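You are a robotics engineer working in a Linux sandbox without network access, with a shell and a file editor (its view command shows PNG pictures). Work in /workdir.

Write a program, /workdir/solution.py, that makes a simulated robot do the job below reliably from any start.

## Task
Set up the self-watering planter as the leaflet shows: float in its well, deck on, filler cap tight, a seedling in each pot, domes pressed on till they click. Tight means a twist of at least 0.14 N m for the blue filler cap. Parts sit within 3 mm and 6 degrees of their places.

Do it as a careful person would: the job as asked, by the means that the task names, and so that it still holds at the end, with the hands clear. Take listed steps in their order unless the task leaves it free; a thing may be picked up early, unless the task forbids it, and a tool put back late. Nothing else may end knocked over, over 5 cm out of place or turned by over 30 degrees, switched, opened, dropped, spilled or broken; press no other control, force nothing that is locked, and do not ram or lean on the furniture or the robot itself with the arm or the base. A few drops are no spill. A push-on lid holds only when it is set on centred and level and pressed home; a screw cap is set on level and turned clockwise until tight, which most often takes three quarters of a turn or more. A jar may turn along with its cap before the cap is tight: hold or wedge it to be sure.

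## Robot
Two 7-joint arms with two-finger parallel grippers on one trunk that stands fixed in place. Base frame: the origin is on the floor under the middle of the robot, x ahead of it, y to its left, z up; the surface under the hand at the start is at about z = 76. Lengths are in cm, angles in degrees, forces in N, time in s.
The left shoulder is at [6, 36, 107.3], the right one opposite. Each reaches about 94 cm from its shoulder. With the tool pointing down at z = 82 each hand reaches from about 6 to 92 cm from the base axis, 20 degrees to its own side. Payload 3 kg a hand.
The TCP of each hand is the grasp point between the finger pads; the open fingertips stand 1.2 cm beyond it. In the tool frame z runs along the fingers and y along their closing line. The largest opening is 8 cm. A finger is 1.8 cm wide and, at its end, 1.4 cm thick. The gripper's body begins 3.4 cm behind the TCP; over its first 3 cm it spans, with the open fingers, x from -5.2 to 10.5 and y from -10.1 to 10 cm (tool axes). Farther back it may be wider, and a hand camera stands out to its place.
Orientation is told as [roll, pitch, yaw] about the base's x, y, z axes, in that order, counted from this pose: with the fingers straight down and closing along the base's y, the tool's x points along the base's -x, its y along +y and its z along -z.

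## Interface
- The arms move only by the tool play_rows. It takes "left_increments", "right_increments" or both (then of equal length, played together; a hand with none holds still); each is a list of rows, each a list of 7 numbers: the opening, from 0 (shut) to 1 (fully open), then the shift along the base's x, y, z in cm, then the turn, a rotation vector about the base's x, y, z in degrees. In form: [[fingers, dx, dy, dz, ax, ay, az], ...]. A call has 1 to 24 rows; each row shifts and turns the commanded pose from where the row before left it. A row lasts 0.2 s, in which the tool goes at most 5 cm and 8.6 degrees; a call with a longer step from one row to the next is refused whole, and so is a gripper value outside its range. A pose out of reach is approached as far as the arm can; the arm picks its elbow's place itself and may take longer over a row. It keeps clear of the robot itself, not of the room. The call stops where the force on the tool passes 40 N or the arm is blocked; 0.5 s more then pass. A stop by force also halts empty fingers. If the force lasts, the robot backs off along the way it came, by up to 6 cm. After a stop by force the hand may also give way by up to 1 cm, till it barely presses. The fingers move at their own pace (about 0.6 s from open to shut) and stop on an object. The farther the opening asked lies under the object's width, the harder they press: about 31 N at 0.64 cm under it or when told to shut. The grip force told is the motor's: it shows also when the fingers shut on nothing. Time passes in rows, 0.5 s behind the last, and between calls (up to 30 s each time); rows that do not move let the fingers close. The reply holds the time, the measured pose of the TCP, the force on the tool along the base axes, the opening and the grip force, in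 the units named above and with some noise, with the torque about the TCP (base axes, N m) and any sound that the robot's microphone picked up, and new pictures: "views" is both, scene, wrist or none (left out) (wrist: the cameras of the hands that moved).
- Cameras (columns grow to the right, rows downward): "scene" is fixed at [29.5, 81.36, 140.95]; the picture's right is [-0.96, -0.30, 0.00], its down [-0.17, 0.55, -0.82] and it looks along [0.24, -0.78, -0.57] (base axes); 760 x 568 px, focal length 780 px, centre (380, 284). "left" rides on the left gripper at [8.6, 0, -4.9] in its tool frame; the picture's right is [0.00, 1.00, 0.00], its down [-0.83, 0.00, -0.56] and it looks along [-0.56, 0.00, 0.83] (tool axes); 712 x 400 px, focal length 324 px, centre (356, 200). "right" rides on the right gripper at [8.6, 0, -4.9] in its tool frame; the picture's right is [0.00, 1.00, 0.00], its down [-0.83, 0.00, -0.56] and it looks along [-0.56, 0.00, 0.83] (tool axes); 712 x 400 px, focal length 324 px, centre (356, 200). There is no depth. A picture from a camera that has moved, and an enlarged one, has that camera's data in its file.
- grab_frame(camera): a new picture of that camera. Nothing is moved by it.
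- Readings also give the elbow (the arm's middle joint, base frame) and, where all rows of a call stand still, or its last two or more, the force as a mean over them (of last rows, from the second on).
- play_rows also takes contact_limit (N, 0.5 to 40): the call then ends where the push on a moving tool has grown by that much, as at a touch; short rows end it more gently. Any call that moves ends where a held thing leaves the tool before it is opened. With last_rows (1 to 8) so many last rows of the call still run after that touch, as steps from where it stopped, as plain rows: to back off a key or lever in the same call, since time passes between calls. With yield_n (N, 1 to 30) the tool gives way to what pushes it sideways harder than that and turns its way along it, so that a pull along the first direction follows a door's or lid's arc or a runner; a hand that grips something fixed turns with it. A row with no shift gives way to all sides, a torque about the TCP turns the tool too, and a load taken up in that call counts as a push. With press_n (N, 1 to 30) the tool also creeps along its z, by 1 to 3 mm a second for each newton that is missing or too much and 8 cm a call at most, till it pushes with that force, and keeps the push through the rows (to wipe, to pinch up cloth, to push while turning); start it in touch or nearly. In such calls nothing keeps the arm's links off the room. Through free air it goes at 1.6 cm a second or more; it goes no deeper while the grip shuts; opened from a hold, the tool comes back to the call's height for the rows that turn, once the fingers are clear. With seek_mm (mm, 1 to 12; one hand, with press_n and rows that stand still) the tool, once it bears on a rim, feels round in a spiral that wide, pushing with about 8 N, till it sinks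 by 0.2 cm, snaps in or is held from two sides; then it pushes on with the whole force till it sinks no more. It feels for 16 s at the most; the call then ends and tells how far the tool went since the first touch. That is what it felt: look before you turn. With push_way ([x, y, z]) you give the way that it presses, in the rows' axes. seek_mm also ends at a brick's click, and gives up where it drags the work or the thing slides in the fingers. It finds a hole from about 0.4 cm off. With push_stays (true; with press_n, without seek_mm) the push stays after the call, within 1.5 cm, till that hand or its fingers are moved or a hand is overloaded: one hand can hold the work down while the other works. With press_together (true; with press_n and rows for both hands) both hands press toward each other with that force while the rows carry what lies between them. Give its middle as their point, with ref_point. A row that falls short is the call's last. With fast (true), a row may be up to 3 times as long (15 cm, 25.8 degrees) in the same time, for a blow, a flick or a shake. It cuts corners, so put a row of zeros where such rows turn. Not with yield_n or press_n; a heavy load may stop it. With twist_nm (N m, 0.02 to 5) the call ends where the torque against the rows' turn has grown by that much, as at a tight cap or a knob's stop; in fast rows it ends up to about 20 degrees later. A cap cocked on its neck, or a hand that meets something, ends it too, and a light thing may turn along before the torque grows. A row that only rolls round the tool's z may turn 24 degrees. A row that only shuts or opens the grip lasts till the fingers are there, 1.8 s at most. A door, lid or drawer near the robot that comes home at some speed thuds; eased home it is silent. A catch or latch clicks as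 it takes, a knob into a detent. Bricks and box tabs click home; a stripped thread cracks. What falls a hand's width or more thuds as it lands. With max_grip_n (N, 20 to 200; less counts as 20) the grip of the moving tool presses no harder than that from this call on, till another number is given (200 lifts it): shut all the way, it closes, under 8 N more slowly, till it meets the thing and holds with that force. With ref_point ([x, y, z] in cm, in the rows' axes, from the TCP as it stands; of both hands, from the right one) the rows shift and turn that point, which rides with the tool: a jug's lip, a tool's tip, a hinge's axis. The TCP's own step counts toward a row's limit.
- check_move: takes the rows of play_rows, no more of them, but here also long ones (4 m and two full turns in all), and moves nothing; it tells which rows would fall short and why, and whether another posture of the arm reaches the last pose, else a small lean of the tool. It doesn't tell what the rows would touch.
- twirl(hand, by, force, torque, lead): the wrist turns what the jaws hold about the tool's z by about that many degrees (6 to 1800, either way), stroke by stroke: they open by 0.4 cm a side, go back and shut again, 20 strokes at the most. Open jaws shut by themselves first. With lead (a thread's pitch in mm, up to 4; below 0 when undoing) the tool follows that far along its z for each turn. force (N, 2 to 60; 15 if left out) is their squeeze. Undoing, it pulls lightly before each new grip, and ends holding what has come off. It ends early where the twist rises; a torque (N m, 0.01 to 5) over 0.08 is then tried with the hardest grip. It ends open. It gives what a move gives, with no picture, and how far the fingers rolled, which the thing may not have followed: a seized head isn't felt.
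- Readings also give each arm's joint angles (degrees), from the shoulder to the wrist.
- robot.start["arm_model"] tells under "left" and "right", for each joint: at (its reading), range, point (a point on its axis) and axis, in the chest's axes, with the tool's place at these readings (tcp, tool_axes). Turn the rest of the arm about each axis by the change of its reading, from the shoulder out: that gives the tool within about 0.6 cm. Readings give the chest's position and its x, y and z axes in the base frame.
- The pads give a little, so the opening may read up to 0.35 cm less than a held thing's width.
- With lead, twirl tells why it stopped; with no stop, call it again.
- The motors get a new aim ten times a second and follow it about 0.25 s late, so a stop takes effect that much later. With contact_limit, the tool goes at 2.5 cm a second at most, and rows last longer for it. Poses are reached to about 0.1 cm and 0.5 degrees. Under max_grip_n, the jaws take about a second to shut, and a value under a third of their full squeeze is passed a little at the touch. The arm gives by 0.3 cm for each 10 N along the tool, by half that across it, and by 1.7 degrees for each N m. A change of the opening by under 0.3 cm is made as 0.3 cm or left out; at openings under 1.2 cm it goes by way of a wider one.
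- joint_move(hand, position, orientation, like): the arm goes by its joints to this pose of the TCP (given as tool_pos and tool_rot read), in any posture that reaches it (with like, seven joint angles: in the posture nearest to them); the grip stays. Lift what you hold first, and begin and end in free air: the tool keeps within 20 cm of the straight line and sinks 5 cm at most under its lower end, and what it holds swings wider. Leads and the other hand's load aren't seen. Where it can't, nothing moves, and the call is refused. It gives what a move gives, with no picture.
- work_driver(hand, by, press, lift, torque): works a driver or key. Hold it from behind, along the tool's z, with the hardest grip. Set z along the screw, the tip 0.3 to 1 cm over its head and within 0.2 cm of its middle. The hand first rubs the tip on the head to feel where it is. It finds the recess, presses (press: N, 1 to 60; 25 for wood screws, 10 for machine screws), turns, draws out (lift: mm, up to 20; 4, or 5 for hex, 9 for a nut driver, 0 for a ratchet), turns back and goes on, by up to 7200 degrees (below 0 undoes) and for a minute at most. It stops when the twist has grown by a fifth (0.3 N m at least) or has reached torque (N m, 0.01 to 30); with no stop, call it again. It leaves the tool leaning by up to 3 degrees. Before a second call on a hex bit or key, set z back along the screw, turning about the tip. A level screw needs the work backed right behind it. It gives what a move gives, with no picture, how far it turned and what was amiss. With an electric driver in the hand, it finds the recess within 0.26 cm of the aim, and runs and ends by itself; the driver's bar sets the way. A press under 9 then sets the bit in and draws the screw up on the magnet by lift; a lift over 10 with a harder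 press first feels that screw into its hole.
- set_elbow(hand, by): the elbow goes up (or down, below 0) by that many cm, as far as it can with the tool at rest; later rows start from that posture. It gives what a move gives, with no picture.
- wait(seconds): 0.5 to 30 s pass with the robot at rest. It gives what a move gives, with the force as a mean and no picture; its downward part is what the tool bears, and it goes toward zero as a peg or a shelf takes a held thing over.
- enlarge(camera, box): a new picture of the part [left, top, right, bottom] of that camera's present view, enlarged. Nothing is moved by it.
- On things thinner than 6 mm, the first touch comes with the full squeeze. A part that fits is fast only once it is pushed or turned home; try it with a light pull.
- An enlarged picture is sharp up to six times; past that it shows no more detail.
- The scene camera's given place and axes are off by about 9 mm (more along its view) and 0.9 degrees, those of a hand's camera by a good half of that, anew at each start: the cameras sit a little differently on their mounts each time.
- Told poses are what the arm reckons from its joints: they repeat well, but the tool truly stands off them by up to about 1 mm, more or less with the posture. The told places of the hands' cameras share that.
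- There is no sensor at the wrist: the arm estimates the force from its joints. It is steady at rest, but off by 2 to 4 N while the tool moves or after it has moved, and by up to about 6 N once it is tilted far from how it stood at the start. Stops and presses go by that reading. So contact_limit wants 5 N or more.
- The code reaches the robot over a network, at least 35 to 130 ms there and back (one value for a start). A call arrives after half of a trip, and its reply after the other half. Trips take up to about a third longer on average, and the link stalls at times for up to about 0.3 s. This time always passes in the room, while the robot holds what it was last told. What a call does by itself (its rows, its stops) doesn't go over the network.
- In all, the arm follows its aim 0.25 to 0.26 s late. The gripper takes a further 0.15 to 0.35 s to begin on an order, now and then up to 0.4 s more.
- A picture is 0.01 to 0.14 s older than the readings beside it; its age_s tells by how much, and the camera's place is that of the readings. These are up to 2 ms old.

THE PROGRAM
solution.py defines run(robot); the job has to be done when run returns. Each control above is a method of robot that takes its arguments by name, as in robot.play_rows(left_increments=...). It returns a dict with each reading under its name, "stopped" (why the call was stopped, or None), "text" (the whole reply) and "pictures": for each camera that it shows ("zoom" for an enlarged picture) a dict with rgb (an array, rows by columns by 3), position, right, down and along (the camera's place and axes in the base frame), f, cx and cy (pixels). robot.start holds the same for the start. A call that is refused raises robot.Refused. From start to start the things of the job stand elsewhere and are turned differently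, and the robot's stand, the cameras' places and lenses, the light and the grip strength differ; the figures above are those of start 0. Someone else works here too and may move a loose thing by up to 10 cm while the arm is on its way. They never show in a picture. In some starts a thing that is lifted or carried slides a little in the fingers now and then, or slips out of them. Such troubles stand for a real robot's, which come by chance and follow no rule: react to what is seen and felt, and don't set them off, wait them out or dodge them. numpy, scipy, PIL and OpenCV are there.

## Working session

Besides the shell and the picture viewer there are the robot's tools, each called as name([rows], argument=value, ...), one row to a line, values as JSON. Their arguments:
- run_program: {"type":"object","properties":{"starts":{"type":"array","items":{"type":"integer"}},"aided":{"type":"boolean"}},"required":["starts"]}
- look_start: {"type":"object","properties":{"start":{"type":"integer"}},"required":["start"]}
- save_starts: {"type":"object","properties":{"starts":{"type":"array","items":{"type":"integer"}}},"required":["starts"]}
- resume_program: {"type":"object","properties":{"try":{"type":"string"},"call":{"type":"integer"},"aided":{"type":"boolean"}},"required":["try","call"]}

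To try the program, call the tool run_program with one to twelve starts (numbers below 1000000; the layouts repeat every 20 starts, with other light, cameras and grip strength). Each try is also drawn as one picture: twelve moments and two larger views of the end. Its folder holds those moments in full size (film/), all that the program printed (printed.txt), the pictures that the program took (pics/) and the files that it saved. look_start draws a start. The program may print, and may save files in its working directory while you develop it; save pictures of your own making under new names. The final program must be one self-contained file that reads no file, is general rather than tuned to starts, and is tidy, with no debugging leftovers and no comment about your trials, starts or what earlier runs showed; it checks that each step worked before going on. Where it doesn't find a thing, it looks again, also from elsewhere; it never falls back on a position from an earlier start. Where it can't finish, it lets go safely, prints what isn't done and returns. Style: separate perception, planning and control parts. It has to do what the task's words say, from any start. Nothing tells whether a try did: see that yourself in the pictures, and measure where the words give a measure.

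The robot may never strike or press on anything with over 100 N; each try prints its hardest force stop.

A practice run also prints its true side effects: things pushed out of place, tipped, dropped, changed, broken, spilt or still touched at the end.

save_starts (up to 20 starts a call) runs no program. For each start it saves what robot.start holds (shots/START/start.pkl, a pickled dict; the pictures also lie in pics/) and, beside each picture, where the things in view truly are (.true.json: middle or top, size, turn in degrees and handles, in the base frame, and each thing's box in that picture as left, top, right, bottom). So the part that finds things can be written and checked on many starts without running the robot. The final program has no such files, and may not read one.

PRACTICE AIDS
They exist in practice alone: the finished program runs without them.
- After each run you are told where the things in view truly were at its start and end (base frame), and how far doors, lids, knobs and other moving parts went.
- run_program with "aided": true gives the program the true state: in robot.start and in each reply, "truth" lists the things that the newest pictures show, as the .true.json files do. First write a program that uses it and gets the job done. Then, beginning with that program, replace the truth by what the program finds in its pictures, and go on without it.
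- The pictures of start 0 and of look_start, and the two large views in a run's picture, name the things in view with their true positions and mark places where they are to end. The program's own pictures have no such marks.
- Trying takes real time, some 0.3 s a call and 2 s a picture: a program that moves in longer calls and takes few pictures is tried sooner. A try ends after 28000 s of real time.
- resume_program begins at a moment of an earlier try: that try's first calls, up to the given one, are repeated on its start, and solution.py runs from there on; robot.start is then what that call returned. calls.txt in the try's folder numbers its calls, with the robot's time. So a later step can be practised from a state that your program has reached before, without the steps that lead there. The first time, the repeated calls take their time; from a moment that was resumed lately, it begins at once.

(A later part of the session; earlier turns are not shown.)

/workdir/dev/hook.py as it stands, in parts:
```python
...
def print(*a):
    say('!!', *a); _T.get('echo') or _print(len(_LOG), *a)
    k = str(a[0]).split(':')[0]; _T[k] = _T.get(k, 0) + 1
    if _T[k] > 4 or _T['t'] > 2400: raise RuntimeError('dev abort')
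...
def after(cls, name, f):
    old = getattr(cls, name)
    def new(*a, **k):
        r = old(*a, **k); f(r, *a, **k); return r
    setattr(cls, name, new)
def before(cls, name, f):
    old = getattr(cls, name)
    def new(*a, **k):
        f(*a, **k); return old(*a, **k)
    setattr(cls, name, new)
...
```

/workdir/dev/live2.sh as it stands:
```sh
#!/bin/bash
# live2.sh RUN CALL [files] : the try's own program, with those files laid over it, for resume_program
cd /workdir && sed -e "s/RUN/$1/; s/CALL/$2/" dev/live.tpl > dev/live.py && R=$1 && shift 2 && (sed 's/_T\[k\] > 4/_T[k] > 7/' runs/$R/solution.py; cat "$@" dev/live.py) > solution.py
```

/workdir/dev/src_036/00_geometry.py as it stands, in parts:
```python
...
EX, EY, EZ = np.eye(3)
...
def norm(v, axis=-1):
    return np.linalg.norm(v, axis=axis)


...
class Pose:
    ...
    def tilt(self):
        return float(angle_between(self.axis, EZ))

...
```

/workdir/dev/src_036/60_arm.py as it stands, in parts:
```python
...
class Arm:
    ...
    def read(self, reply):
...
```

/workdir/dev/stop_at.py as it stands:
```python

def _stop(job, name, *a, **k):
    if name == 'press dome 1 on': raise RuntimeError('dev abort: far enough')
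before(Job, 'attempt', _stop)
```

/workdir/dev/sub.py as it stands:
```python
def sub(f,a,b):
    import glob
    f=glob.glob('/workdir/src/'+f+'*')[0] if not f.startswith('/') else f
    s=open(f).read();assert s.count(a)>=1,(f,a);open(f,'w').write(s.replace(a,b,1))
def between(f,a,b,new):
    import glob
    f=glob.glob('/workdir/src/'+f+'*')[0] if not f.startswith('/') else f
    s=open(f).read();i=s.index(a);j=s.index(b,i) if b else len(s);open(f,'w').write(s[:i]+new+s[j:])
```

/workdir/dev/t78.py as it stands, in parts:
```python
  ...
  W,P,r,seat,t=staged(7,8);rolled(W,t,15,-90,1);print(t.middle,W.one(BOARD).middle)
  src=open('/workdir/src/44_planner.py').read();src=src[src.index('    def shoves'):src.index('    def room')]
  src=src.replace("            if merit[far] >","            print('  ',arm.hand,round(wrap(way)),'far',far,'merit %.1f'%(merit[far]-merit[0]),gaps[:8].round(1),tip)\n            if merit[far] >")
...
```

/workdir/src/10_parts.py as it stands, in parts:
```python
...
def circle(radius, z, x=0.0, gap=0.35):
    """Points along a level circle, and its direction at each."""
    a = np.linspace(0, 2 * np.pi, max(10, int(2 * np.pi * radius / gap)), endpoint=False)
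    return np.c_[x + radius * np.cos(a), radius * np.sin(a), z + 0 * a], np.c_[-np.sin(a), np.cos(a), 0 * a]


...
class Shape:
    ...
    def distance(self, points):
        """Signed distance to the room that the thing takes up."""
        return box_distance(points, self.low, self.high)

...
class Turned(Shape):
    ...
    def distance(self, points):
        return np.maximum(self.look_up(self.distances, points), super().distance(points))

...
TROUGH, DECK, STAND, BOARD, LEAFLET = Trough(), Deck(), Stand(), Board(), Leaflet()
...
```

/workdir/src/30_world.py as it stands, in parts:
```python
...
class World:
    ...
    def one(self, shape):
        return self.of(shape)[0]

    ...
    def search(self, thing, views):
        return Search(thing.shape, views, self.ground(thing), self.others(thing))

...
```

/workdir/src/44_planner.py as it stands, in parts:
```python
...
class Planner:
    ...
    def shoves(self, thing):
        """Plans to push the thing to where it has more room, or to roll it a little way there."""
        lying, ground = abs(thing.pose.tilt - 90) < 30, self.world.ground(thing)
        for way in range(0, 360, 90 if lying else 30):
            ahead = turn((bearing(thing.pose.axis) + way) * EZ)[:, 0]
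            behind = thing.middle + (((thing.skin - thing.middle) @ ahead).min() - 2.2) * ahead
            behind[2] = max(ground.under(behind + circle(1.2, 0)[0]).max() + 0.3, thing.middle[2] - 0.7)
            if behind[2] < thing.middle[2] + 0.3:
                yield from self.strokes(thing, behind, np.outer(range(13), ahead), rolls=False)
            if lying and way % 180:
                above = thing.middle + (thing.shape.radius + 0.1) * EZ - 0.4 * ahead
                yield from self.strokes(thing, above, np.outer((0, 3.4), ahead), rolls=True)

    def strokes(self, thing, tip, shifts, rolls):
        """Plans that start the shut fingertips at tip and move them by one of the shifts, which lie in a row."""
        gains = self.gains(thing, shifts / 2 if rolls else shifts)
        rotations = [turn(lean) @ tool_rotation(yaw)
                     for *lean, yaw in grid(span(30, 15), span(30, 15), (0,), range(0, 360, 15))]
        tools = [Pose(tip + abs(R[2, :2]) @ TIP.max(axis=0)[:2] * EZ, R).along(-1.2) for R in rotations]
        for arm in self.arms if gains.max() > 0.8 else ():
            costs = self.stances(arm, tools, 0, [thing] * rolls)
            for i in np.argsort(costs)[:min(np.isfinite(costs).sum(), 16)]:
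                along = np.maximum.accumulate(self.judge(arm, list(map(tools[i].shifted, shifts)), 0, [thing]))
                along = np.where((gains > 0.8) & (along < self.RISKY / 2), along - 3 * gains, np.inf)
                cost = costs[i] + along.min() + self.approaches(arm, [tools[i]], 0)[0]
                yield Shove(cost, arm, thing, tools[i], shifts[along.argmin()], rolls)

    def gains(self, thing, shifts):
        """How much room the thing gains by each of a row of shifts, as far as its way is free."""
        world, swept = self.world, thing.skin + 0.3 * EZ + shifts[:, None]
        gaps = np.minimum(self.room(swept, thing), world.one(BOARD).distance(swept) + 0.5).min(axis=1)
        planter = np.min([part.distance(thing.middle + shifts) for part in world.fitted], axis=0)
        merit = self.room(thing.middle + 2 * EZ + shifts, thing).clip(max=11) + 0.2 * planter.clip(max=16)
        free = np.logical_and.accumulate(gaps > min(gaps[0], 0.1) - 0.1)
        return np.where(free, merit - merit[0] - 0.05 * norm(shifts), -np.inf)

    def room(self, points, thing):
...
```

```bash
cd /workdir && python - <<'E'
exec(open('/workdir/dev/sub.py').read())
between('44','    def gains(','    def room','''    def gains(self, thing, shifts):
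        """How much room for a hand the thing gains by each of a row of shifts, as far as its way is free."""
        swept = thing.skin + 0.3 * EZ + shifts[:, None]
        gaps = np.minimum(self.room(swept, thing), self.world.one(BOARD).distance(swept) + 0.5).min(axis=1)
        room = self.room(thing.middle + circle(7, 2, gap=2)[0] + shifts[:, None], thing).clip(max=8).mean(axis=1)
        free = np.logical_and.accumulate(gaps > min(gaps[0], 0.1) - 0.1)
        return np.where(free, room - room[0] - 0.02 * norm(shifts), -np.inf)

''')
sub('44','if gains.max() > 0.8 else','if gains.max() > 0.1 else')
sub('44','np.where((gains > 0.8) & (along < self.RISKY / 2), along - 3 * gains, np.inf)','np.where((gains > 0.1) & (along < self.RISKY / 2), along - 8 * gains, np.inf)')
sub('44','np.outer(range(13), ahead)','np.outer((0, *range(3, 13)), ahead)')
E
(timeout 570 python dev/t78.py all 0 8 10 20 22 30 34 36 40 42 50 58 > /tmp/a0.txt 2>&1 & timeout 570 python dev/t78.py all 1 1 19 25 29 41 43 53 59 > /tmp/a1.txt 2>&1; wait); cat /tmp/a0.txt /tmp/a1.txt | sed 's/\[(.*)\]//' | cut -c1-260
```

```text
ok   8 w7 k8 seedling way-87 [ 9.4 24.4  2.2]  | roll [-3. -0.] c-8 ; roll [-3.  0.] c-6 ; 84>84 w3.3 c8 ; 84>0 c9 ; 0>0 c4 10s
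ok   10 w7 k8 seedling way-90 [ 9.4 26.3  2.3]  | roll [-3.  0.] c-8 ; roll [-3.  0.] c-7 ; 84>84 w3.3 c8 ; 84>0 c9 ; 0>0 c4 10s
ok   20 w2 k8 seedling way83 [ 9.2 11.1  2. ]  | roll [-3.  0.] c17 ; shove [-0.  8.] c4 ; roll [-3. -0.] c1 ; 84>12 w3.3 c17 ; 0>0 c3 14s
ok   22 w3 k6 seedling way-86 [ 9.5 12.9  2. ]  | 0>0 seedling c2 ; shove [-0.  3.] c15 ; shove [-0.  7.] c24 ; roll [-3. -0.] c2 ; 0>0 seedling c1 ; roll [-3.  0.] c1 ; roll [-3.  1.] c-0 ; 84>12 c27 ; 0>0 c3 34s
ok   30 w4 k8 seedling way80 [ 9.2 26.   2. ]  | roll [-3.  1.] c-8 ; roll [-3.  0.] c-7 ; 84>84 w3.3 c7 ; 84>0 c10 ; 0>0 c4 12s
ok   34 w12 k8 seedling way90 [ 9.4 27.9  2.3]  | roll [-3. -0.] c-8 ; roll [-3. -0.] c-7 ; 84>12 w3.3 c13 ; 0>0 c3 8s
ok   36 w16 k8 seedling way89 [3.4 7.4 3.5]  | shove [ 0. 12.] c-7 ; 84>12 w3.3 c12 ; 0>0 c3 7s
ok   40 w10 k6 seedling way-86 [ 9.2 29.4  2. ]  | shove [-1. 12.] c-9 ; 84>84 w3.0 c10 ; 84>12 c12 ; 0>0 c3 7s
ok   42 w17 k5 pot way88 [ 8.8 29.7  2.4]  | roll [-3.  0.] c-5 ; 79>16 c21 ; 0>0 c3 5s
ok   50 w3 k8 seedling way86 [ 9.5 14.7  2. ]  | roll [-3.  0.] c35 ; roll [-3. -0.] c12 ; shove [-2. 12.] c-6 ; 84>0 w3.3 c11 ; 0>0 c3 17s
ok   58 w5 k7 seedling way-88 [ 9.2 28.9  2. ]  | shove [-0. 12.] c-8 ; shove [-0. 12.] c-14 ; 84>12 c14 ; 0>0 c2 7s
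ok   1 w4 k6 seedling way-88 [ 9.3 15.6  2. ]  | roll [-3. -0.] c-3 ; roll [-3.  0.] c-1 ; roll [-3.  1.] c-1 ; 84>12 w3.3 c20 ; 0>0 c2 17s
ok   19 w9 k8 seedling way90 [ 9.2 28.   2. ]  | roll [-3.  0.] c-8 ; roll [-3. -0.] c-7 ; 84>12 w3.3 c15 ; 0>0 c3 9s
ok   25 w9 k8 seedling way89 [ 9.3 15.8  2.1]  | roll [-3.  0.] c-5 ; shove [-1. 12.] c-5 ; shove [-10.  -1.] c-16 ; 84>0 c11 ; 0>0 c3 15s
ok   29 w2 k6 seedling way-94 [ 9.2 15.5  2. ]  | roll [-3.  0.] c23 ; 0>0 seedling c1 ; roll [-3.  1.] c5 ; 84>84 w3.3 c13 ; 84>0 c11 ; 0>0 c3 16s
ok   41 w11 k8 seedling way-87 [ 9.2 12.7  2.1]  | roll [-3. -0.] c2 ; roll [-3.  0.] c-2 ; roll [-3.  1.] c-2 ; roll [-3.  1.] c-4 ; 84>84 w3.3 c7 ; 84>12 c13 ; 0>0 c3 27s
ok   43 w15 k8 seedling way-90 [ 9.2 14.5  2. ]  | roll [-3.  0.] c-3 ; roll [-3.  0.] c-3 ; roll [-3.  1.] c-4 ; 84>84 w3.3 c7 ; 84>0 c13 ; 0>0 c3 20s
ok   53 w6 k8 seedling way-93 [ 9.3 24.3  2. ]  | roll [-3.  0.] c-8 ; roll [-3.  1.] c-7 ; 84>12 w3.3 c17 ; 0>0 c3 11s
ok   59 w6 k8 seedling way-89 [ 9.2 26.1  2. ]  | roll [-3. -0.] c-8 ; roll [-3.  0.] c-7 ; 84>12 w3.3 c18 ; 0>0 c3 11s
```

```bash
cd /workdir && cat > dev/mkpatch.py <<'E'
"mkpatch.py Class.method ... : writes dev/patch.py with those methods of src"
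import sys,ast,glob
src=''.join(open(f).read() for f in sorted(glob.glob('/workdir/src/[0-9]*.py')));L=src.split('\n');out='\n'
for a in sys.argv[1:]:
    c,m=a.split('.');k=next(n for n in ast.parse(src).body if getattr(n,'name','')==c);f=next(n for n in k.body if getattr(n,'name','')==m)
    out+='class _X:\n'+'\n'.join(L[f.lineno-1-len(f.decorator_list):f.end_lineno])+f'\n{a} = _X.__dict__["{m}"]\n'
    out+=''.join(l for l in open('/workdir/dev/hook.py') if l.startswith((f"before({c}, '{m}'",f"after({c}, '{m}'")))
open('/workdir/dev/patch.py','w').write(out)
E
python dev/mkpatch.py Handler.shove Job.take_for; dev/live2.sh 037_start0 626 src/44_planner.py dev/patch.py dev/stop_at.py; python -c "compile(open('solution.py').read(),'s','exec')"
```

```text
(no output)
```

resume_program(try="037_start0", call=626, aided=true)

```text
start 0: the program ran to its end; ended at 1699 s after 357 calls; force stops 0; side effects: none; picture: runs/039_start0/film.png
truly, at the start (base frame, cm): white planter trough middle [51.3, 5.0, 80.0], turned -90.0 degrees; cork float middle [71.0, -14.3, 78.8], turned -167.0 degrees; green planter deck middle [62.3, 5.0, 79.3], turned -90.0 degrees; small clay pot middle [48.1, 32.7, 79.1], turned -141.0 degrees; basil seedling plug middle [48.1, 22.5, 80.4], turned -80.0 degrees; small clay pot middle [55.4, 33.2, 79.1], turned -166.0 degrees; basil seedling plug middle [56.5, 24.0, 80.4], turned -90.0 degrees; small clay pot middle [63.7, 31.2, 79.1], turned -90.0 degrees; basil seedling plug middle [62.3, 25.2, 80.4], turned 123.0 degrees; clear dome middle [49.3, -21.2, 79.4], turned -90.0 degrees; clear dome middle [63.6, -13.0, 79.4], turned 180.0 degrees; clear dome middle [56.2, -14.0, 79.4], turned 150.0 degrees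; blue filler cap middle [70.7, -23.1, 76.7], turned -70.0 degrees; coffee pot middle [57.0, -36.3, 80.5], turned 90.0 degrees; potting work board middle [56.5, 5.0, 77.1], turned -90.0 degrees; planter leaflet middle [76.4, 25.6, 89.3], turned -90.0 degrees
truly, at the end (base frame, cm): white planter trough middle [51.2, 5.0, 80.0], turned -90.0 degrees; green planter deck middle [51.2, 5.0, 83.4], turned -90.0 degrees; small clay pot middle [51.1, 13.8, 81.9], turned -125.0 degrees; basil seedling plug middle [51.1, 7.5, 83.6], turned -80.0 degrees; small clay pot middle [51.1, 7.5, 81.9], turned -139.0 degrees; basil seedling plug middle [50.9, 1.0, 83.6], turned 68.0 degrees; small clay pot middle [51.1, 1.0, 81.9], turned -60.0 degrees; basil seedling plug middle [51.0, 13.8, 83.6], turned 124.0 degrees; clear dome middle [49.3, -21.2, 79.4], turned -90.0 degrees; clear dome middle [38.6, -13.0, 78.3], turned 59.0 degrees; clear dome middle [56.2, -14.0, 79.4], turned 150.0 degrees; blue filler cap middle [51.1, -5.4, 84.1], turned -101.0 degrees; potting work board middle [56.5, 5.0, 77.1], turned -90.0 degrees; planter leaflet middle [76.4, 25.6, 89.3], turned -90.0 degrees; soda bottle middle [82.0, -16.0, 85.7], turned 90.0 degrees; music box lid middle [56.8, -73.0, 84.0], turned to -0.0 degrees (shut 0.0, open 100.0)
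truly, parts that move: music box lid turns from 0 (shut) to 100 (open) degrees: -0 at the start, -0 to -0 on the way, -0 at the end; soda stand head slides from 0 (shut) to 150 (open) mm: 0 at the start, 0 to 0 on the way, 0 at the end; lighter trigger slides from 0 (shut) to 3 (open) mm: -0 at the start, -0 to -0 on the way, -0 at the end; coffee mill crank turns from 0 (shut) to 360 (open) degrees: 0 at the start, 0 to 0 on the way, 0 at the end
121 To put the float in its well: the float was dropped on purpose.
297 To put the deck on: the deck was dropped on purpose.
437 To put pot 2 in: the pot was dropped on purpose.
531 To put seedling 1 in: the seedling was dropped on purpose.
dev abort: far enough
calls 982 pictures 241 sim 1699 real 734 cpu 178
```

```bash
cd /workdir && sed -n '/LIVE/,/Traceback/p' runs/039_start0/trace.txt | grep -v "seen_in\|planter\|  parts" | cut -c1-250
```

```text
 1012 626 LIVE
 1066 633    play_rows {'contact_limit': 6.0} stopped in row 5 (right hand): the force on the tool changed by as much as was asked [65.76, 19.92, 81.89] [0.8, 1.9, -0.3]
 1118 661   accept parts seedling False s0.46 [64.46 20.16 78.73]  err[-0.04  0.06  0.03] tilt 79.3/84
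 1278 748   unwound right [ -6. -42. -23. 152. -16.  68. -17.]
 1292 760   accept parts seedling True s0.47 [64.37 20.16 78.79]  err[-0.13  0.06  0.09] tilt 78.9/84
 1292 760 take shove right seedling cost 10.4 [64.2 20.5 82.2] y-15 l[-15. -30.] [-3.4  -0.03  0.  ] rolls
 1361 793   accept parts seedling True s0.51 [65.72 20.32 78.66]  err[ 0.02  0.12 -0.04] tilt 83.7/84
 1361 793 take shove right seedling cost 16.8 [65.5 20.4 82.1] y-15 l[  0. -30.] [-3.35 -0.56  0.  ] rolls
 1372 796   unwound left [-15. -40. -16. 153. -11.  66. -22.]
 1386 801    play_rows {'contact_limit': 6.0} stopped in row 10 (right hand): the force on the tool changed by as much as was asked [65.31, 20.4, 81.78] [-0.6, 1.1, -0.9]
 1435 829   accept parts seedling True s0.50 [64.65 20.32 78.68]  err[-0.05  0.12 -0.02] tilt 80.7/84
 1435 829 take shove left seedling cost 10.0 [65.1 14.5 79.6] y-165 l[ 15. -30.] [-2.26 11.79  0.  ] 
 1530 878   accept parts seedling True s0.48 [63.09 31.28 78.5 ]  err[-0.01 -0.02 -0.2 ] tilt 89.2/84
 1530 878 take shove left seedling cost -6.3 [63.5 31.3 81.5] y-15 l[0. 0.] [-3.35 -0.61  0.  ] rolls
 1548 883    play_rows {'contact_limit': 6.0} stopped in row 5 (left hand): the force on the tool changed by as much as was asked [63.51, 31.23, 81.63] [0.2, 0.7, 2.1]
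 1590 907   accept parts seedling True s0.55 [61.47 31.1  78.62]  err[-0.03 -0.   -0.08] tilt 86.0/84
 1590 907 take left seedling w3.3 cost 7.2 [61.4 30.4 79.4] y100 l[ -1. -15.] -> [56.7 26.5 78.3] tilt 86>84
 1595 911   refit seedling 1 s0.71 m0.68 n1 [61.48 31.13 78.7 ] t84  err[-0.02  0.03  0.  ] tilt 84.1/84
 1600 914   refit seedling 1 s0.68 m0.64 n2 [61.5  31.16 78.69] t84  err[ 0.    0.06 -0.01] tilt 84.1/84
 1600 914   refit seedling 2 s0.76 m0.73 n2 [61.49 31.14 78.7 ] t84  err[-0.01  0.04 -0.  ] tilt 84.0/84
 1617 925   held seedling m0.61 slid [ 0.04 -0.02  0.07] [0. 0. 0.]  err[-0.   -0.04 -0.05] tilt 84.1/84
 1623 929   lowered left 0.09 off [0.06 0.03 0.09] F [0.7 2.  1.7] op 3.17 dq 19
 1627 932   refit seedling 1 s0.70 m0.68 n2 [54.54 28.91 78.6 ] t83  err[-0.06  0.01 -0.1 ] tilt 82.8/84
 1627 932 take left seedling w3.3 cost 9.0 [53.5 30.1 79. ] y-50 l[-25. -21.] -> [42.6 41.  76. ] tilt 83>0
 1631 936   refit seedling 1 s0.73 m0.76 n1 [54.63 28.85 78.64] t83  err[ 0.03 -0.05 -0.06] tilt 83.4/84
 1635 939   refit seedling 1 s0.54 m0.62 n3 [54.63 28.84 78.65] t83  err[ 0.03 -0.06 -0.05] tilt 82.8/84
 1635 939   refit seedling 2 s0.73 m0.80 n1 [54.63 28.86 78.66] t83  err[ 0.03 -0.04 -0.04] tilt 83.4/84
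 1650 949   held seedling m0.55 slid [-0.01  0.   -0.02] [ 0. -0.  0.]  err[ 0.   -0.01 -0.13] tilt 0.5/0
 1656 953   lowered left -0.02 off [-0.07 -0.02 -0.02] F [ 0.1  0.5 -0.4] op 3.17 dq 10
 1660 956   refit seedling 1 s0.68 m0.71 n2 [42.59 40.97 79.28] t0  err[-0.01  0.07 -0.02] tilt 0.0/0
 1660 956 take left seedling w3.3 cost 3.7 [42.6 41.  81. ] y-0 l[0. 0.] -> [51.1  1.1 80.3] tilt 0>0
 1664 960   refit seedling 1 s0.74 m0.73 n2 [42.69 40.97 79.22] t0  err[ 0.09  0.07 -0.08] tilt 0.0/0
 1668 963   refit seedling 1 s0.68 m0.67 n10 [42.7  40.96 79.22] t0  err[ 0.1   0.06 -0.08] tilt 0.0/0
 1668 963   refit seedling 2 s0.78 m0.77 n1 [42.7  40.96 79.21] t0  err[ 0.1   0.06 -0.09] tilt 0.0/0
 1684 973   held seedling m0.71 slid [-0.03 -0.03 -0.04] [-0.01 -0.04  0.  ]  err[ 0.15  0.02 -0.11] tilt 0.0/0
 1684 974   base pot ['0.80'] [51.07  1.04 81.92]  err[-0.03  0.04  0.02] tilt 0.3/0
 1695 979   lowered left -0.05 off [-0.05 -0.06 -0.05] F [1.2 1.4 1.5] op 3.17 dq 11
 1699 982 Traceback (most recent call last):
```

```bash
cd /workdir && grep -h "accept parts" runs/*/trace.txt | python -c "
import sys,re,numpy as np,collections
D=collections.defaultdict(list)
for l in set(sys.stdin):
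    m=re.search(r'parts (.*?) (True|False) s([\d.]+).*?(?:err\[(.*?)\])?(?: tilt.*)?$',l.strip())
    e=re.search(r'err\[(.*?)\]',l);e=np.linalg.norm([float(x) for x in e[1].split()]) if e else 99
    D[m[1],e<1.2].append(float(m[3]))
for k in sorted(D): print(k,sorted(D[k]))
"; cat src/26_clutter.py
```

```text
('dome', np.True_) [0.55, 0.62, 0.7, 0.73, 0.76, 0.81, 0.81, 0.82]
('filler cap', np.True_) [0.76, 0.8, 0.81, 0.84, 0.86]
('float', np.True_) [0.56, 0.57, 0.73, 0.74, 0.77, 0.79]
('pot', np.True_) [0.68, 0.75, 0.77, 0.77, 0.8, 0.82, 0.86, 0.87]
('seedling', np.True_) [0.45, 0.46, 0.47, 0.47, 0.47, 0.48, 0.48, 0.49, 0.49, 0.5, 0.51, 0.51, 0.51, 0.53, 0.53, 0.53, 0.54, 0.54, 0.55, 0.56, 0.77, 0.8, 0.8, 0.86]
# ======================================================================================================
# Perception: things that are no part of the job
# ======================================================================================================

class Clutter:
    """The room that other things may take up: what the pictures don't show to be in front of a known surface."""

    CELL, LOW, SIZE = 1.5, np.array([33.0, -78.0, TABLE_Z + 1.0]), np.array([54, 105, 32])
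    OVERHANG = 9.0

    def __init__(self):
        self.points = self.LOW + self.CELL * grid(*map(np.arange, self.SIZE))
        self.seen, self.bare = np.zeros((2, len(self.points)), np.float32)
        self.explained = np.zeros(len(self.points), bool)
        self.distances, self.open_table = np.full(self.SIZE, 99.0), np.zeros(self.SIZE[:2], bool)

    def add(self, view, known):
        large = [thing for thing in known if not thing.shape.round]
        backdrop = np.maximum.reduce([view.colour(name, 1) for name in ("pale", "green")]) * ~view.clear_of(large, 1)
        bare = cv2.erode(np.uint8(backdrop + view.colour("wood", 1) > 0.4), np.ones((5, 5), np.uint8))
        row, column, inside = (a[0] for a in view.cells(self.points, np.zeros((1, 3)), 1))
        inside &= view.clear_of(view.fingers + [thing for thing in known if thing.shape.round], 1)[row, column]
        for thing in large:
            behind = inside & ~view.clear_of([thing], 1)[row, column]
            inside[behind] = ~thing.hides(self.points[behind], view.eye.p)
        self.seen += inside
        self.bare += inside * bare[row, column]

    def conclude(self, known):
        """Keeps the suspect room that is joined to the table or was often seen.

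        The unseen room above it counts too, though less, and some way beside that, as a tall thing may overhang.
        """
        for thing in known:
            points = self.points if thing.shape is LEAFLET else self.points * [1, 1, 0] + thing.middle * EZ
            self.explained |= thing.distance(points) < (0.5 if thing.shape is BOARD else 2.2)
        seen, bare, explained = (a.reshape(self.SIZE) for a in (self.seen, self.bare, self.explained))
        unrefuted = bare < 0.05 * seen + 0.1
        labels = ndimage.label(unrefuted & (seen > 4) & ~explained, np.ones((3, 3, 3)))[0]
        often = np.flatnonzero(np.bincount(labels[seen > 8]) > 3)
        taken = np.isin(labels, [*labels[..., 0].flat, *often]) & (labels > 0)
        above = np.logical_or.accumulate(ndimage.binary_opening(taken, np.ones((2, 2, 1))), axis=2)
        above = ndimage.distance_transform_edt(~above, (self.CELL, self.CELL, 99)) <= self.OVERHANG
        unseen = self.distances_to(ndimage.binary_opening(unrefuted & (seen <= 4), np.ones((3, 3, 3))) & above)
        self.open_table = (bare[..., 0] > 0.6 * seen[..., 0]) & (seen[..., 0] > 1)
        self.distances = np.minimum(self.distances_to(taken), np.maximum(unseen, unseen / 2) + 1.5)

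    def distances_to(self, room):
        if not room.any():
            return np.full(self.SIZE, 99.0)
        return self.CELL * (ndimage.distance_transform_edt(~room) - ndimage.distance_transform_edt(room) + room)

    def cells(self, points):
        return tuple(np.moveaxis(np.rint((points - self.LOW) / self.CELL).astype(int).clip(0, self.SIZE - 1), -1, 0))

    def distance(self, points):
        return np.maximum(self.distances[self.cells(points)], self.LOW[0] - points[..., 0])

    def is_open(self, points):
        """Whether the table was seen to be bare at those points."""
        return self.open_table[self.cells(points)[:2]] & (points[..., 0] > self.LOW[0])
```

```bash
cd /workdir && grep -h "  parts seedling" runs/0[23]*/trace.txt | python -c "
import sys,re,numpy as np,collections
A=[]
for l in set(sys.stdin):
    A+=eval(re.search(r'(\[.*\])',l)[1])
h=collections.Counter((int(a[1]*50)/50,'ly' if a[2]>30 else 'up') for a in A)
for k in sorted({k[0] for k in h}): print(k,h[k,'ly'],h[k,'up'])
print(sorted([a for a in A if .33<a[1]<.47],key=lambda a:a[1]))
"; python dev/replay.py 037_start0 own quiet all 648 692 2>&1 | tail -3
```

```text
0.24 1 0
0.26 6 3
0.28 13 2
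0.3 2 0
0.32 1 0
0.36 1 0
0.44 4 0
0.46 5 0
0.48 4 0
0.5 4 0
0.52 8 0
0.54 13 0
0.56 14 0
0.6 13 0
0.62 8 1
0.64 2 0
0.66 3 0
0.68 2 5
0.7 0 11
0.72 0 24
0.74 0 24
0.76 0 39
0.78 0 67
0.8 0 64
0.82 0 30
0.84 0 3
0.86 0 3
[([48.4, 10.1, 88.3], 0.36, 122), ([65.2, 33.4, 78.7], 0.44, 82), ([63.1, 31.3, 78.5], 0.44, 89), ([63.3, 31.2, 78.3], 0.45, 93), ([66.0, 20.1, 78.7], 0.45, 83), ([66.0, 20.1, 78.6], 0.46, 87), ([66.0, 20.1, 78.8], 0.46, 79), ([64.4, 20.2, 78.8], 0.46, 80)]
```

View /workdir/v/a.png

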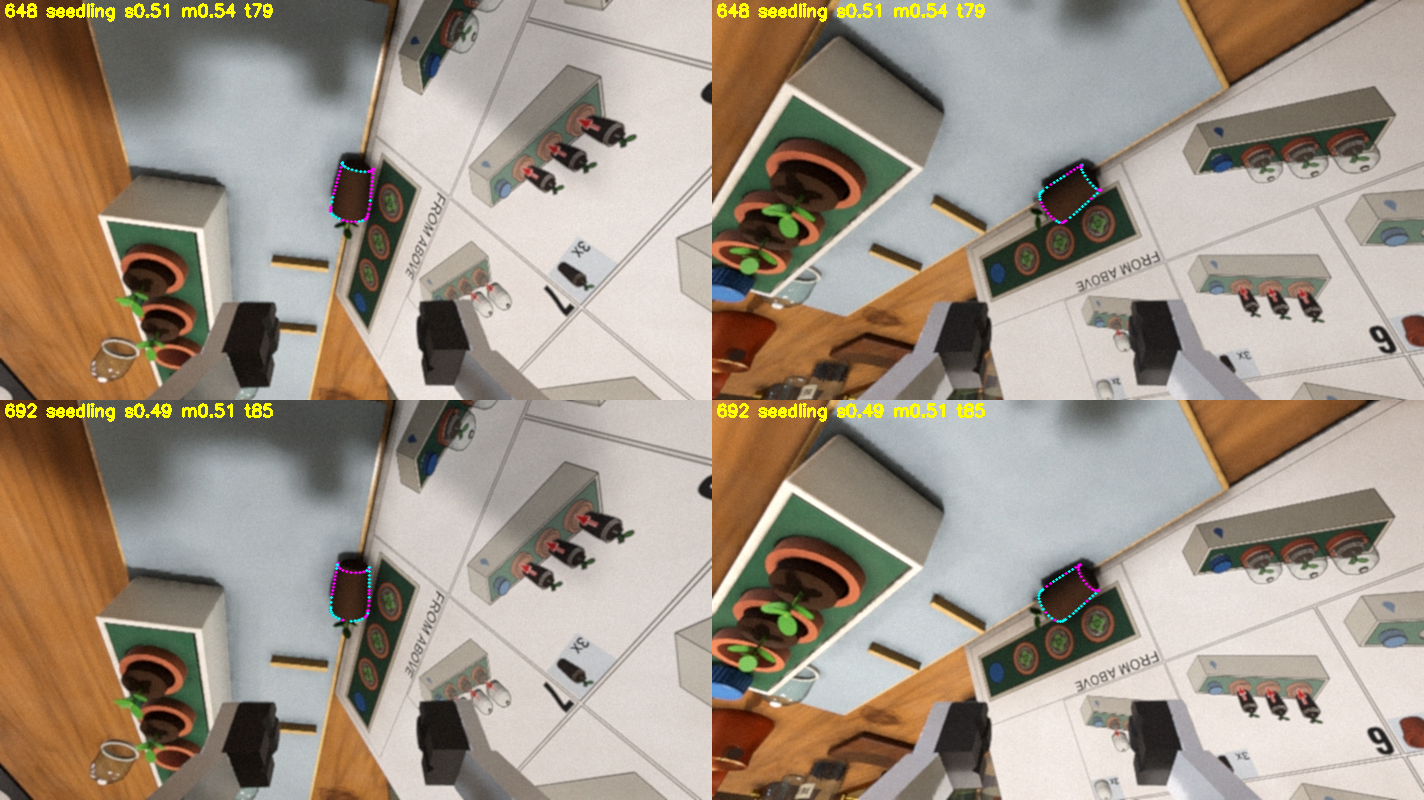

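```bash
cd /workdir && cp -r src dev/src_039 && wc -l src/*.py && grep -n "LIKELY\|PROMISING" src/*.py
```

```text
   154 src/00_geometry.py
   336 src/10_parts.py
   223 src/20_views.py
    84 src/22_fit.py
   243 src/24_search.py
    63 src/26_clutter.py
   218 src/30_world.py
    99 src/40_kinematics.py
    81 src/42_hand.py
   277 src/44_planner.py
    71 src/46_router.py
   136 src/60_arm.py
   172 src/62_mover.py
   167 src/64_handler.py
   179 src/70_job.py
  2503 total
src/24_search.py:6:SURE, LIKELY = 0.72, 0.46
src/30_world.py:107:        self.things, self.fitted = [board, deck, trough] + [leaflet] * (leaflet.score > LIKELY), [trough]
src/30_world.py:128:        if thing.shape in self.missing() and thing.score > LIKELY and self.is_new(thing):
src/30_world.py:141:        if found.certainty < LIKELY:
src/30_world.py:155:        if found.certainty < LIKELY or angle_between(found.pose.axis, thing.pose.axis) > 25:
src/30_world.py:184:        shows = seated.certainty > (0.35 if thing.shape in (FLOAT, PLUG) else LIKELY) or free.score > SURE
src/62_mover.py:67:    PROMISING = {DOME: 0.58}  # any white edge looks a little like the rim of a dome
src/62_mover.py:164:            if best and (best.score > self.PROMISING.get(best.shape, LIKELY) or not places):
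src/70_job.py:174:            if world.search(dome, views).near(dome.pose, 1).certainty < LIKELY:
```

```bash
cd /workdir && cat src/30_world.py
```

```text
# ======================================================================================================
# Perception: what is known of the table, kept up to date from new pictures
# ======================================================================================================

COUNTS = {FLOAT: 1, CAP: 1, POT: 3, PLUG: 3, DOME: 3}
STAND_Z = TABLE_Z + BOARD.THICKNESS - STAND.low[2]


class Seat:
    """Where a part belongs on another (base). They meet by entry above it; turned or pressed, it sinks by travel."""

    # How far aside, high and tilted a seated part may seem: the trough's white walls and a seedling's soil show poorly.
    LEEWAY = {DECK: (0.7, 0.18, 3.2), PLUG: (0.9, 0.7, 10)}

    def __init__(self, shape, base, offset, entry, travel=0.0):
        self.shape, self.base, self.offset, self.entry, self.travel = shape, base, offset, entry, travel

    @property
    def pose(self):
        return self.base.pose @ self.offset

    @property
    def up(self):
        return self.base.pose.axis

    def depth(self, thing):
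        return -self.pose.to_local(thing.pose.p)[2]

    def holds(self, thing):
        """Whether the thing sits here."""
        pose = self.pose.along(-np.clip(self.depth(thing), 0, self.travel))
        off = pose.to_local(thing.middle) - self.shape.middle
        angle = angle_between(pose.axis, thing.pose.axis) if self.shape.round else pose.off(thing.pose)[1]
        limits = self.LEEWAY.get(self.shape, (0.3, 0.3, 5))
        return thing.shape is self.shape and np.all(np.less((norm(off[:2]), abs(off[2]), angle), limits))


class World:
    """The known things, and those of them that belong to the planter by now (fitted)."""

    def __init__(self):
        self.things, self.fitted, self.level = [], [], None
        self.clutter, self.doubted_places = Clutter(), []

    def of(self, *shapes):
        return [thing for thing in self.things if thing.shape in shapes]

    def one(self, shape):
        return self.of(shape)[0]

    def loose(self, *shapes):
        return [thing for thing in self.of(*shapes) if thing not in self.fitted]

    def others(self, *things):
        return [other for other in self.things if other not in things and other.shape is not BOARD]

    def missing(self):
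        return [shape for shape, count in COUNTS.items() if len(self.of(shape)) < count]

    def ground(self, without=None):
        bearers = self.of(BOARD, STAND, TROUGH, DECK) + [thing for thing in self.fitted if thing.shape.round]
        return Ground([thing for thing in bearers if thing is not without])

    def stands_firm(self, trough):
        """Whether the trough is level, and borne wherever something will be pressed onto it."""
        under = Ground(self.of(BOARD)).under(trough.pose.to_world(rectangle(12.5, 1.6, 0)[0]))
        return trough.pose.tilt < 2 and np.ptp(under) < 0.3

    def is_on_planter(self, thing):
        return np.all(abs(self.one(TROUGH).pose.to_local(thing.middle)[:2]) < TROUGH.HALF)

    def seats(self, shape):
        trough, deck = self.one(TROUGH), self.one(DECK)
        pots = [pot for pot in self.of(POT) if pot in self.fitted]
        pots.sort(key=lambda pot: deck.pose.to_local(pot.pose.p)[0])
        places = {FLOAT: [(trough, TROUGH.WELL_X, 0.8, 2.6)],
                  DECK: [(trough, 0, 5.3, 1.1)],
                  CAP: [(deck, DECK.NECK_X, 1.55, 0.57, 0.6)],
                  POT: [(deck, x, -2.5, 3.0) for x in DECK.HOLES_X],
                  PLUG: [(pot, 0, 0.4, 3.6) for pot in pots],
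                  DOME: [(pot, 0, 4.1, 2.9, 0.1) for pot in pots]}
        return [Seat(shape, base, Pose([x, 0, z]), *lengths) for base, x, z, *lengths in places[shape]]

    def search(self, thing, views):
        return Search(thing.shape, views, self.ground(thing), self.others(thing))

    def shift(self, thing, pose):
        """Gives the thing a new pose; the whole planter goes along with a part of it."""
        before = thing.pose
        thing.move_to(pose)
        if thing in self.fitted:
            motion = (thing.pose @ before.inverse()).rigid()
            for other in self.fitted:
                if other is not thing:
                    other.pose = motion @ other.pose

    def find_large(self, board, views, close_views, far_views):
        """Finds deck, trough and leaflet around the board, and calibrates the cameras on the first two."""
        clear = clearest_views(views, board.middle, [], 6)
        deck = Search(DECK, clear, Ground(height=STAND_Z)).long_thing(board.middle, 24)
        calibrate([deck], views + close_views, [])
        trough = Search(TROUGH, clear, Ground([board])).long_thing(board.middle, 24, (0.3, 4))
        if min(deck.score, trough.score) < 0.3 or calibrate([deck, trough], views + close_views, [deck, trough]) < 0.6:
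            raise Trouble("the trough and the deck don't show clearly")
        board = Search(BOARD, views, Ground(), [deck, trough]).long_thing(board.middle, 2)
        leaflet = Search(LEAFLET, far_views, Ground(), [deck, trough]).long_thing(board.middle, 36)
        self.things, self.fitted = [board, deck, trough] + [leaflet] * (leaflet.score > LIKELY), [trough]
        self.level = trough.pose.p[2]

    def is_new(self, thing, sighted=()):
        """Whether the round thing is another than the known ones of its kind, and than those just sighted."""
        others = (*sighted, *self.of(thing.shape))
        return all(norm(thing.middle - other.middle) > 1.4 * thing.shape.radius for other in others)

    def sightings(self, shape, views, centre, half):
        """What may be missing parts of that kind around the centre; the likeliest come first."""
        wanted, others, ground, found = COUNTS[shape] - len(self.of(shape)), self.others(), self.ground(), []
        for spot in Search(shape, views, ground, others).spots(centre[:2] - half, centre[:2] + half, wanted + 4):
            clear = clearest_views(views, spot, others, 5)
            if clear and sum(thing.score > 0.65 for thing in found) < wanted:
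                found.append(Search(shape, clear, ground, others).round_thing(spot))
                found.sort(key=lambda thing: -thing.score)
                found = [thing for i, thing in enumerate(found) if self.is_new(thing, found[:i])]
        return [thing for thing in found if thing.score > 0.25]

    def accept(self, thing):
        """Takes a sighting for a missing part, if it is good enough."""
        if thing.shape in self.missing() and thing.score > LIKELY and self.is_new(thing):
            self.things.append(thing)

    def find_again(self, thing, views):
        """Finds the planter, or the loose deck, within a hand's width of where it was."""
        others = [other for other in self.loose(DECK, *COUNTS) if other is not thing]
        if thing in self.fitted:
            thing = self.one(TROUGH)
            search = Search(Assembly(self.fitted), views, Ground(self.of(BOARD)), others)
            found = search.long_thing(thing.middle, 14, (0.3, 4))
        else:
            on_stand = Search(DECK, views, Ground(height=STAND_Z), others).long_thing(thing.middle, 14, (0.3, 4))
            found = self.search(thing, views).fallen_thing(thing.middle, 14, on_stand)
        if found.certainty < LIKELY:
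            raise Lost(thing, f"the {thing.name} is not to be found")
        self.shift(thing, found.pose)
        if thing in self.fitted and abs(thing.pose.p[2] - self.level) > 0.3:
            self.level = thing.pose.p[2]

    def refit(self, thing, views):
        """Brings the place of a thing up to date."""
        search, standing = self.search(thing, views), thing.pose.tilt < 1.5 or thing in self.fitted
        found = search.near(thing.pose, 0.03 if standing else 5, height=0.08 if standing else 0.2)
        if thing in self.loose(*COUNTS) and found.match < (0.68 if standing else 0.6):
            other = search.round_thing(thing.middle)
            if other.match > found.match + 0.08 and other.score > found.score:
                found = other
        if found.certainty < LIKELY or angle_between(found.pose.axis, thing.pose.axis) > 25:
            raise Lost(thing, f"the {thing.name} is no longer as it was seen")
        self.shift(thing, found.pose)

    def refit_planter(self, views):
        """Brings the planter's place up to date. It slides about, but keeps its height and its tilt."""
        trough = self.one(TROUGH)
        search = Search(Assembly(self.fitted), views, None, self.others(*self.fitted))
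        found = search.near(trough.pose.at_height(self.level), 0.03, height=0.02)
        if found.match < 0.45:
            raise Lost(trough, "the planter is no longer where it was seen")
        self.shift(trough, found.pose)

    def refit_base(self, base, view):
        """Corrects the planter's place from a close picture of that part of it."""
        found = self.search(base, [view]).fitted(Belief(base.pose, (0.1, 0.1, 0.01), (0.03, 0.03, 0.05)), 0.2)
        if found.match > 0.4:
            self.shift(base, found.pose)

    def seen_in(self, seat, thing, views):
        """Whether the pictures show the thing in that seat; if so, it belongs to the planter from now on."""
        def best(shift, tilt, reach):
            starts = [seat.pose.along(-depth) for depth in np.arange(0, seat.travel + 0.1, 0.3)]
            fits = [search.fitted(Belief(start, shift, tilt), reach) for start in starts]
            return max(fits, key=lambda fit: fit.match)

        search = self.search(thing, views)
        seated, free = best(0.05, 0.3, 0.2), best(0.5, 5, 0.6)
        found = free if free.match > seated.match + 0.12 else seated
        shows = seated.certainty > (0.35 if thing.shape in (FLOAT, PLUG) else LIKELY) or free.score > SURE
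        if not (shows and seat.holds(found)):
            return False
        self.admit(thing, seat, seat.depth(found))
        return True

    def admit(self, thing, seat, depth):
        thing.pose = seat.pose.along(-np.clip(depth, 0, seat.travel))
        self.things += [thing] * (thing not in self.things)
        self.fitted += [thing] * (thing not in self.fitted)

    def deck_came_off(self, views):
        """Whether the deck, which nothing holds in place as long as it is bare, has left its ledges."""
        deck = self.one(DECK)
        if self.fitted[-1] is not deck or self.seen_in(self.seats(DECK)[0], deck, views):
            return False
        self.fitted.remove(deck)
        return True

    def find_seated(self, shape, views):
        """Looks whether a missing part sits in one of its seats."""
        for seat in self.seats(shape):
            if seat.base in self.fitted and shape in self.missing() and not any(map(seat.holds, self.of(shape))):
                self.seen_in(seat, Thing(shape, seat.pose), views)

    def check_neighbours(self, view, but):
        """Sees that the loose parts that the picture should show plainly are there. Each place is doubted but once."""
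        for thing in self.loose(*COUNTS):
            plain = view.scale(thing.middle) > 9 and view.shows(thing.skin, self.others(thing)).mean() > 0.9
            if plain and thing is not but and all(norm(thing.middle - place) > 1 for place in self.doubted_places):
                if self.search(thing, [view]).near(thing.pose, 2, 0.6).certainty < 0.35:
                    self.doubted_places.append(thing.middle)
                    raise Lost(thing, f"a {thing.name} is no longer where it was seen")
```

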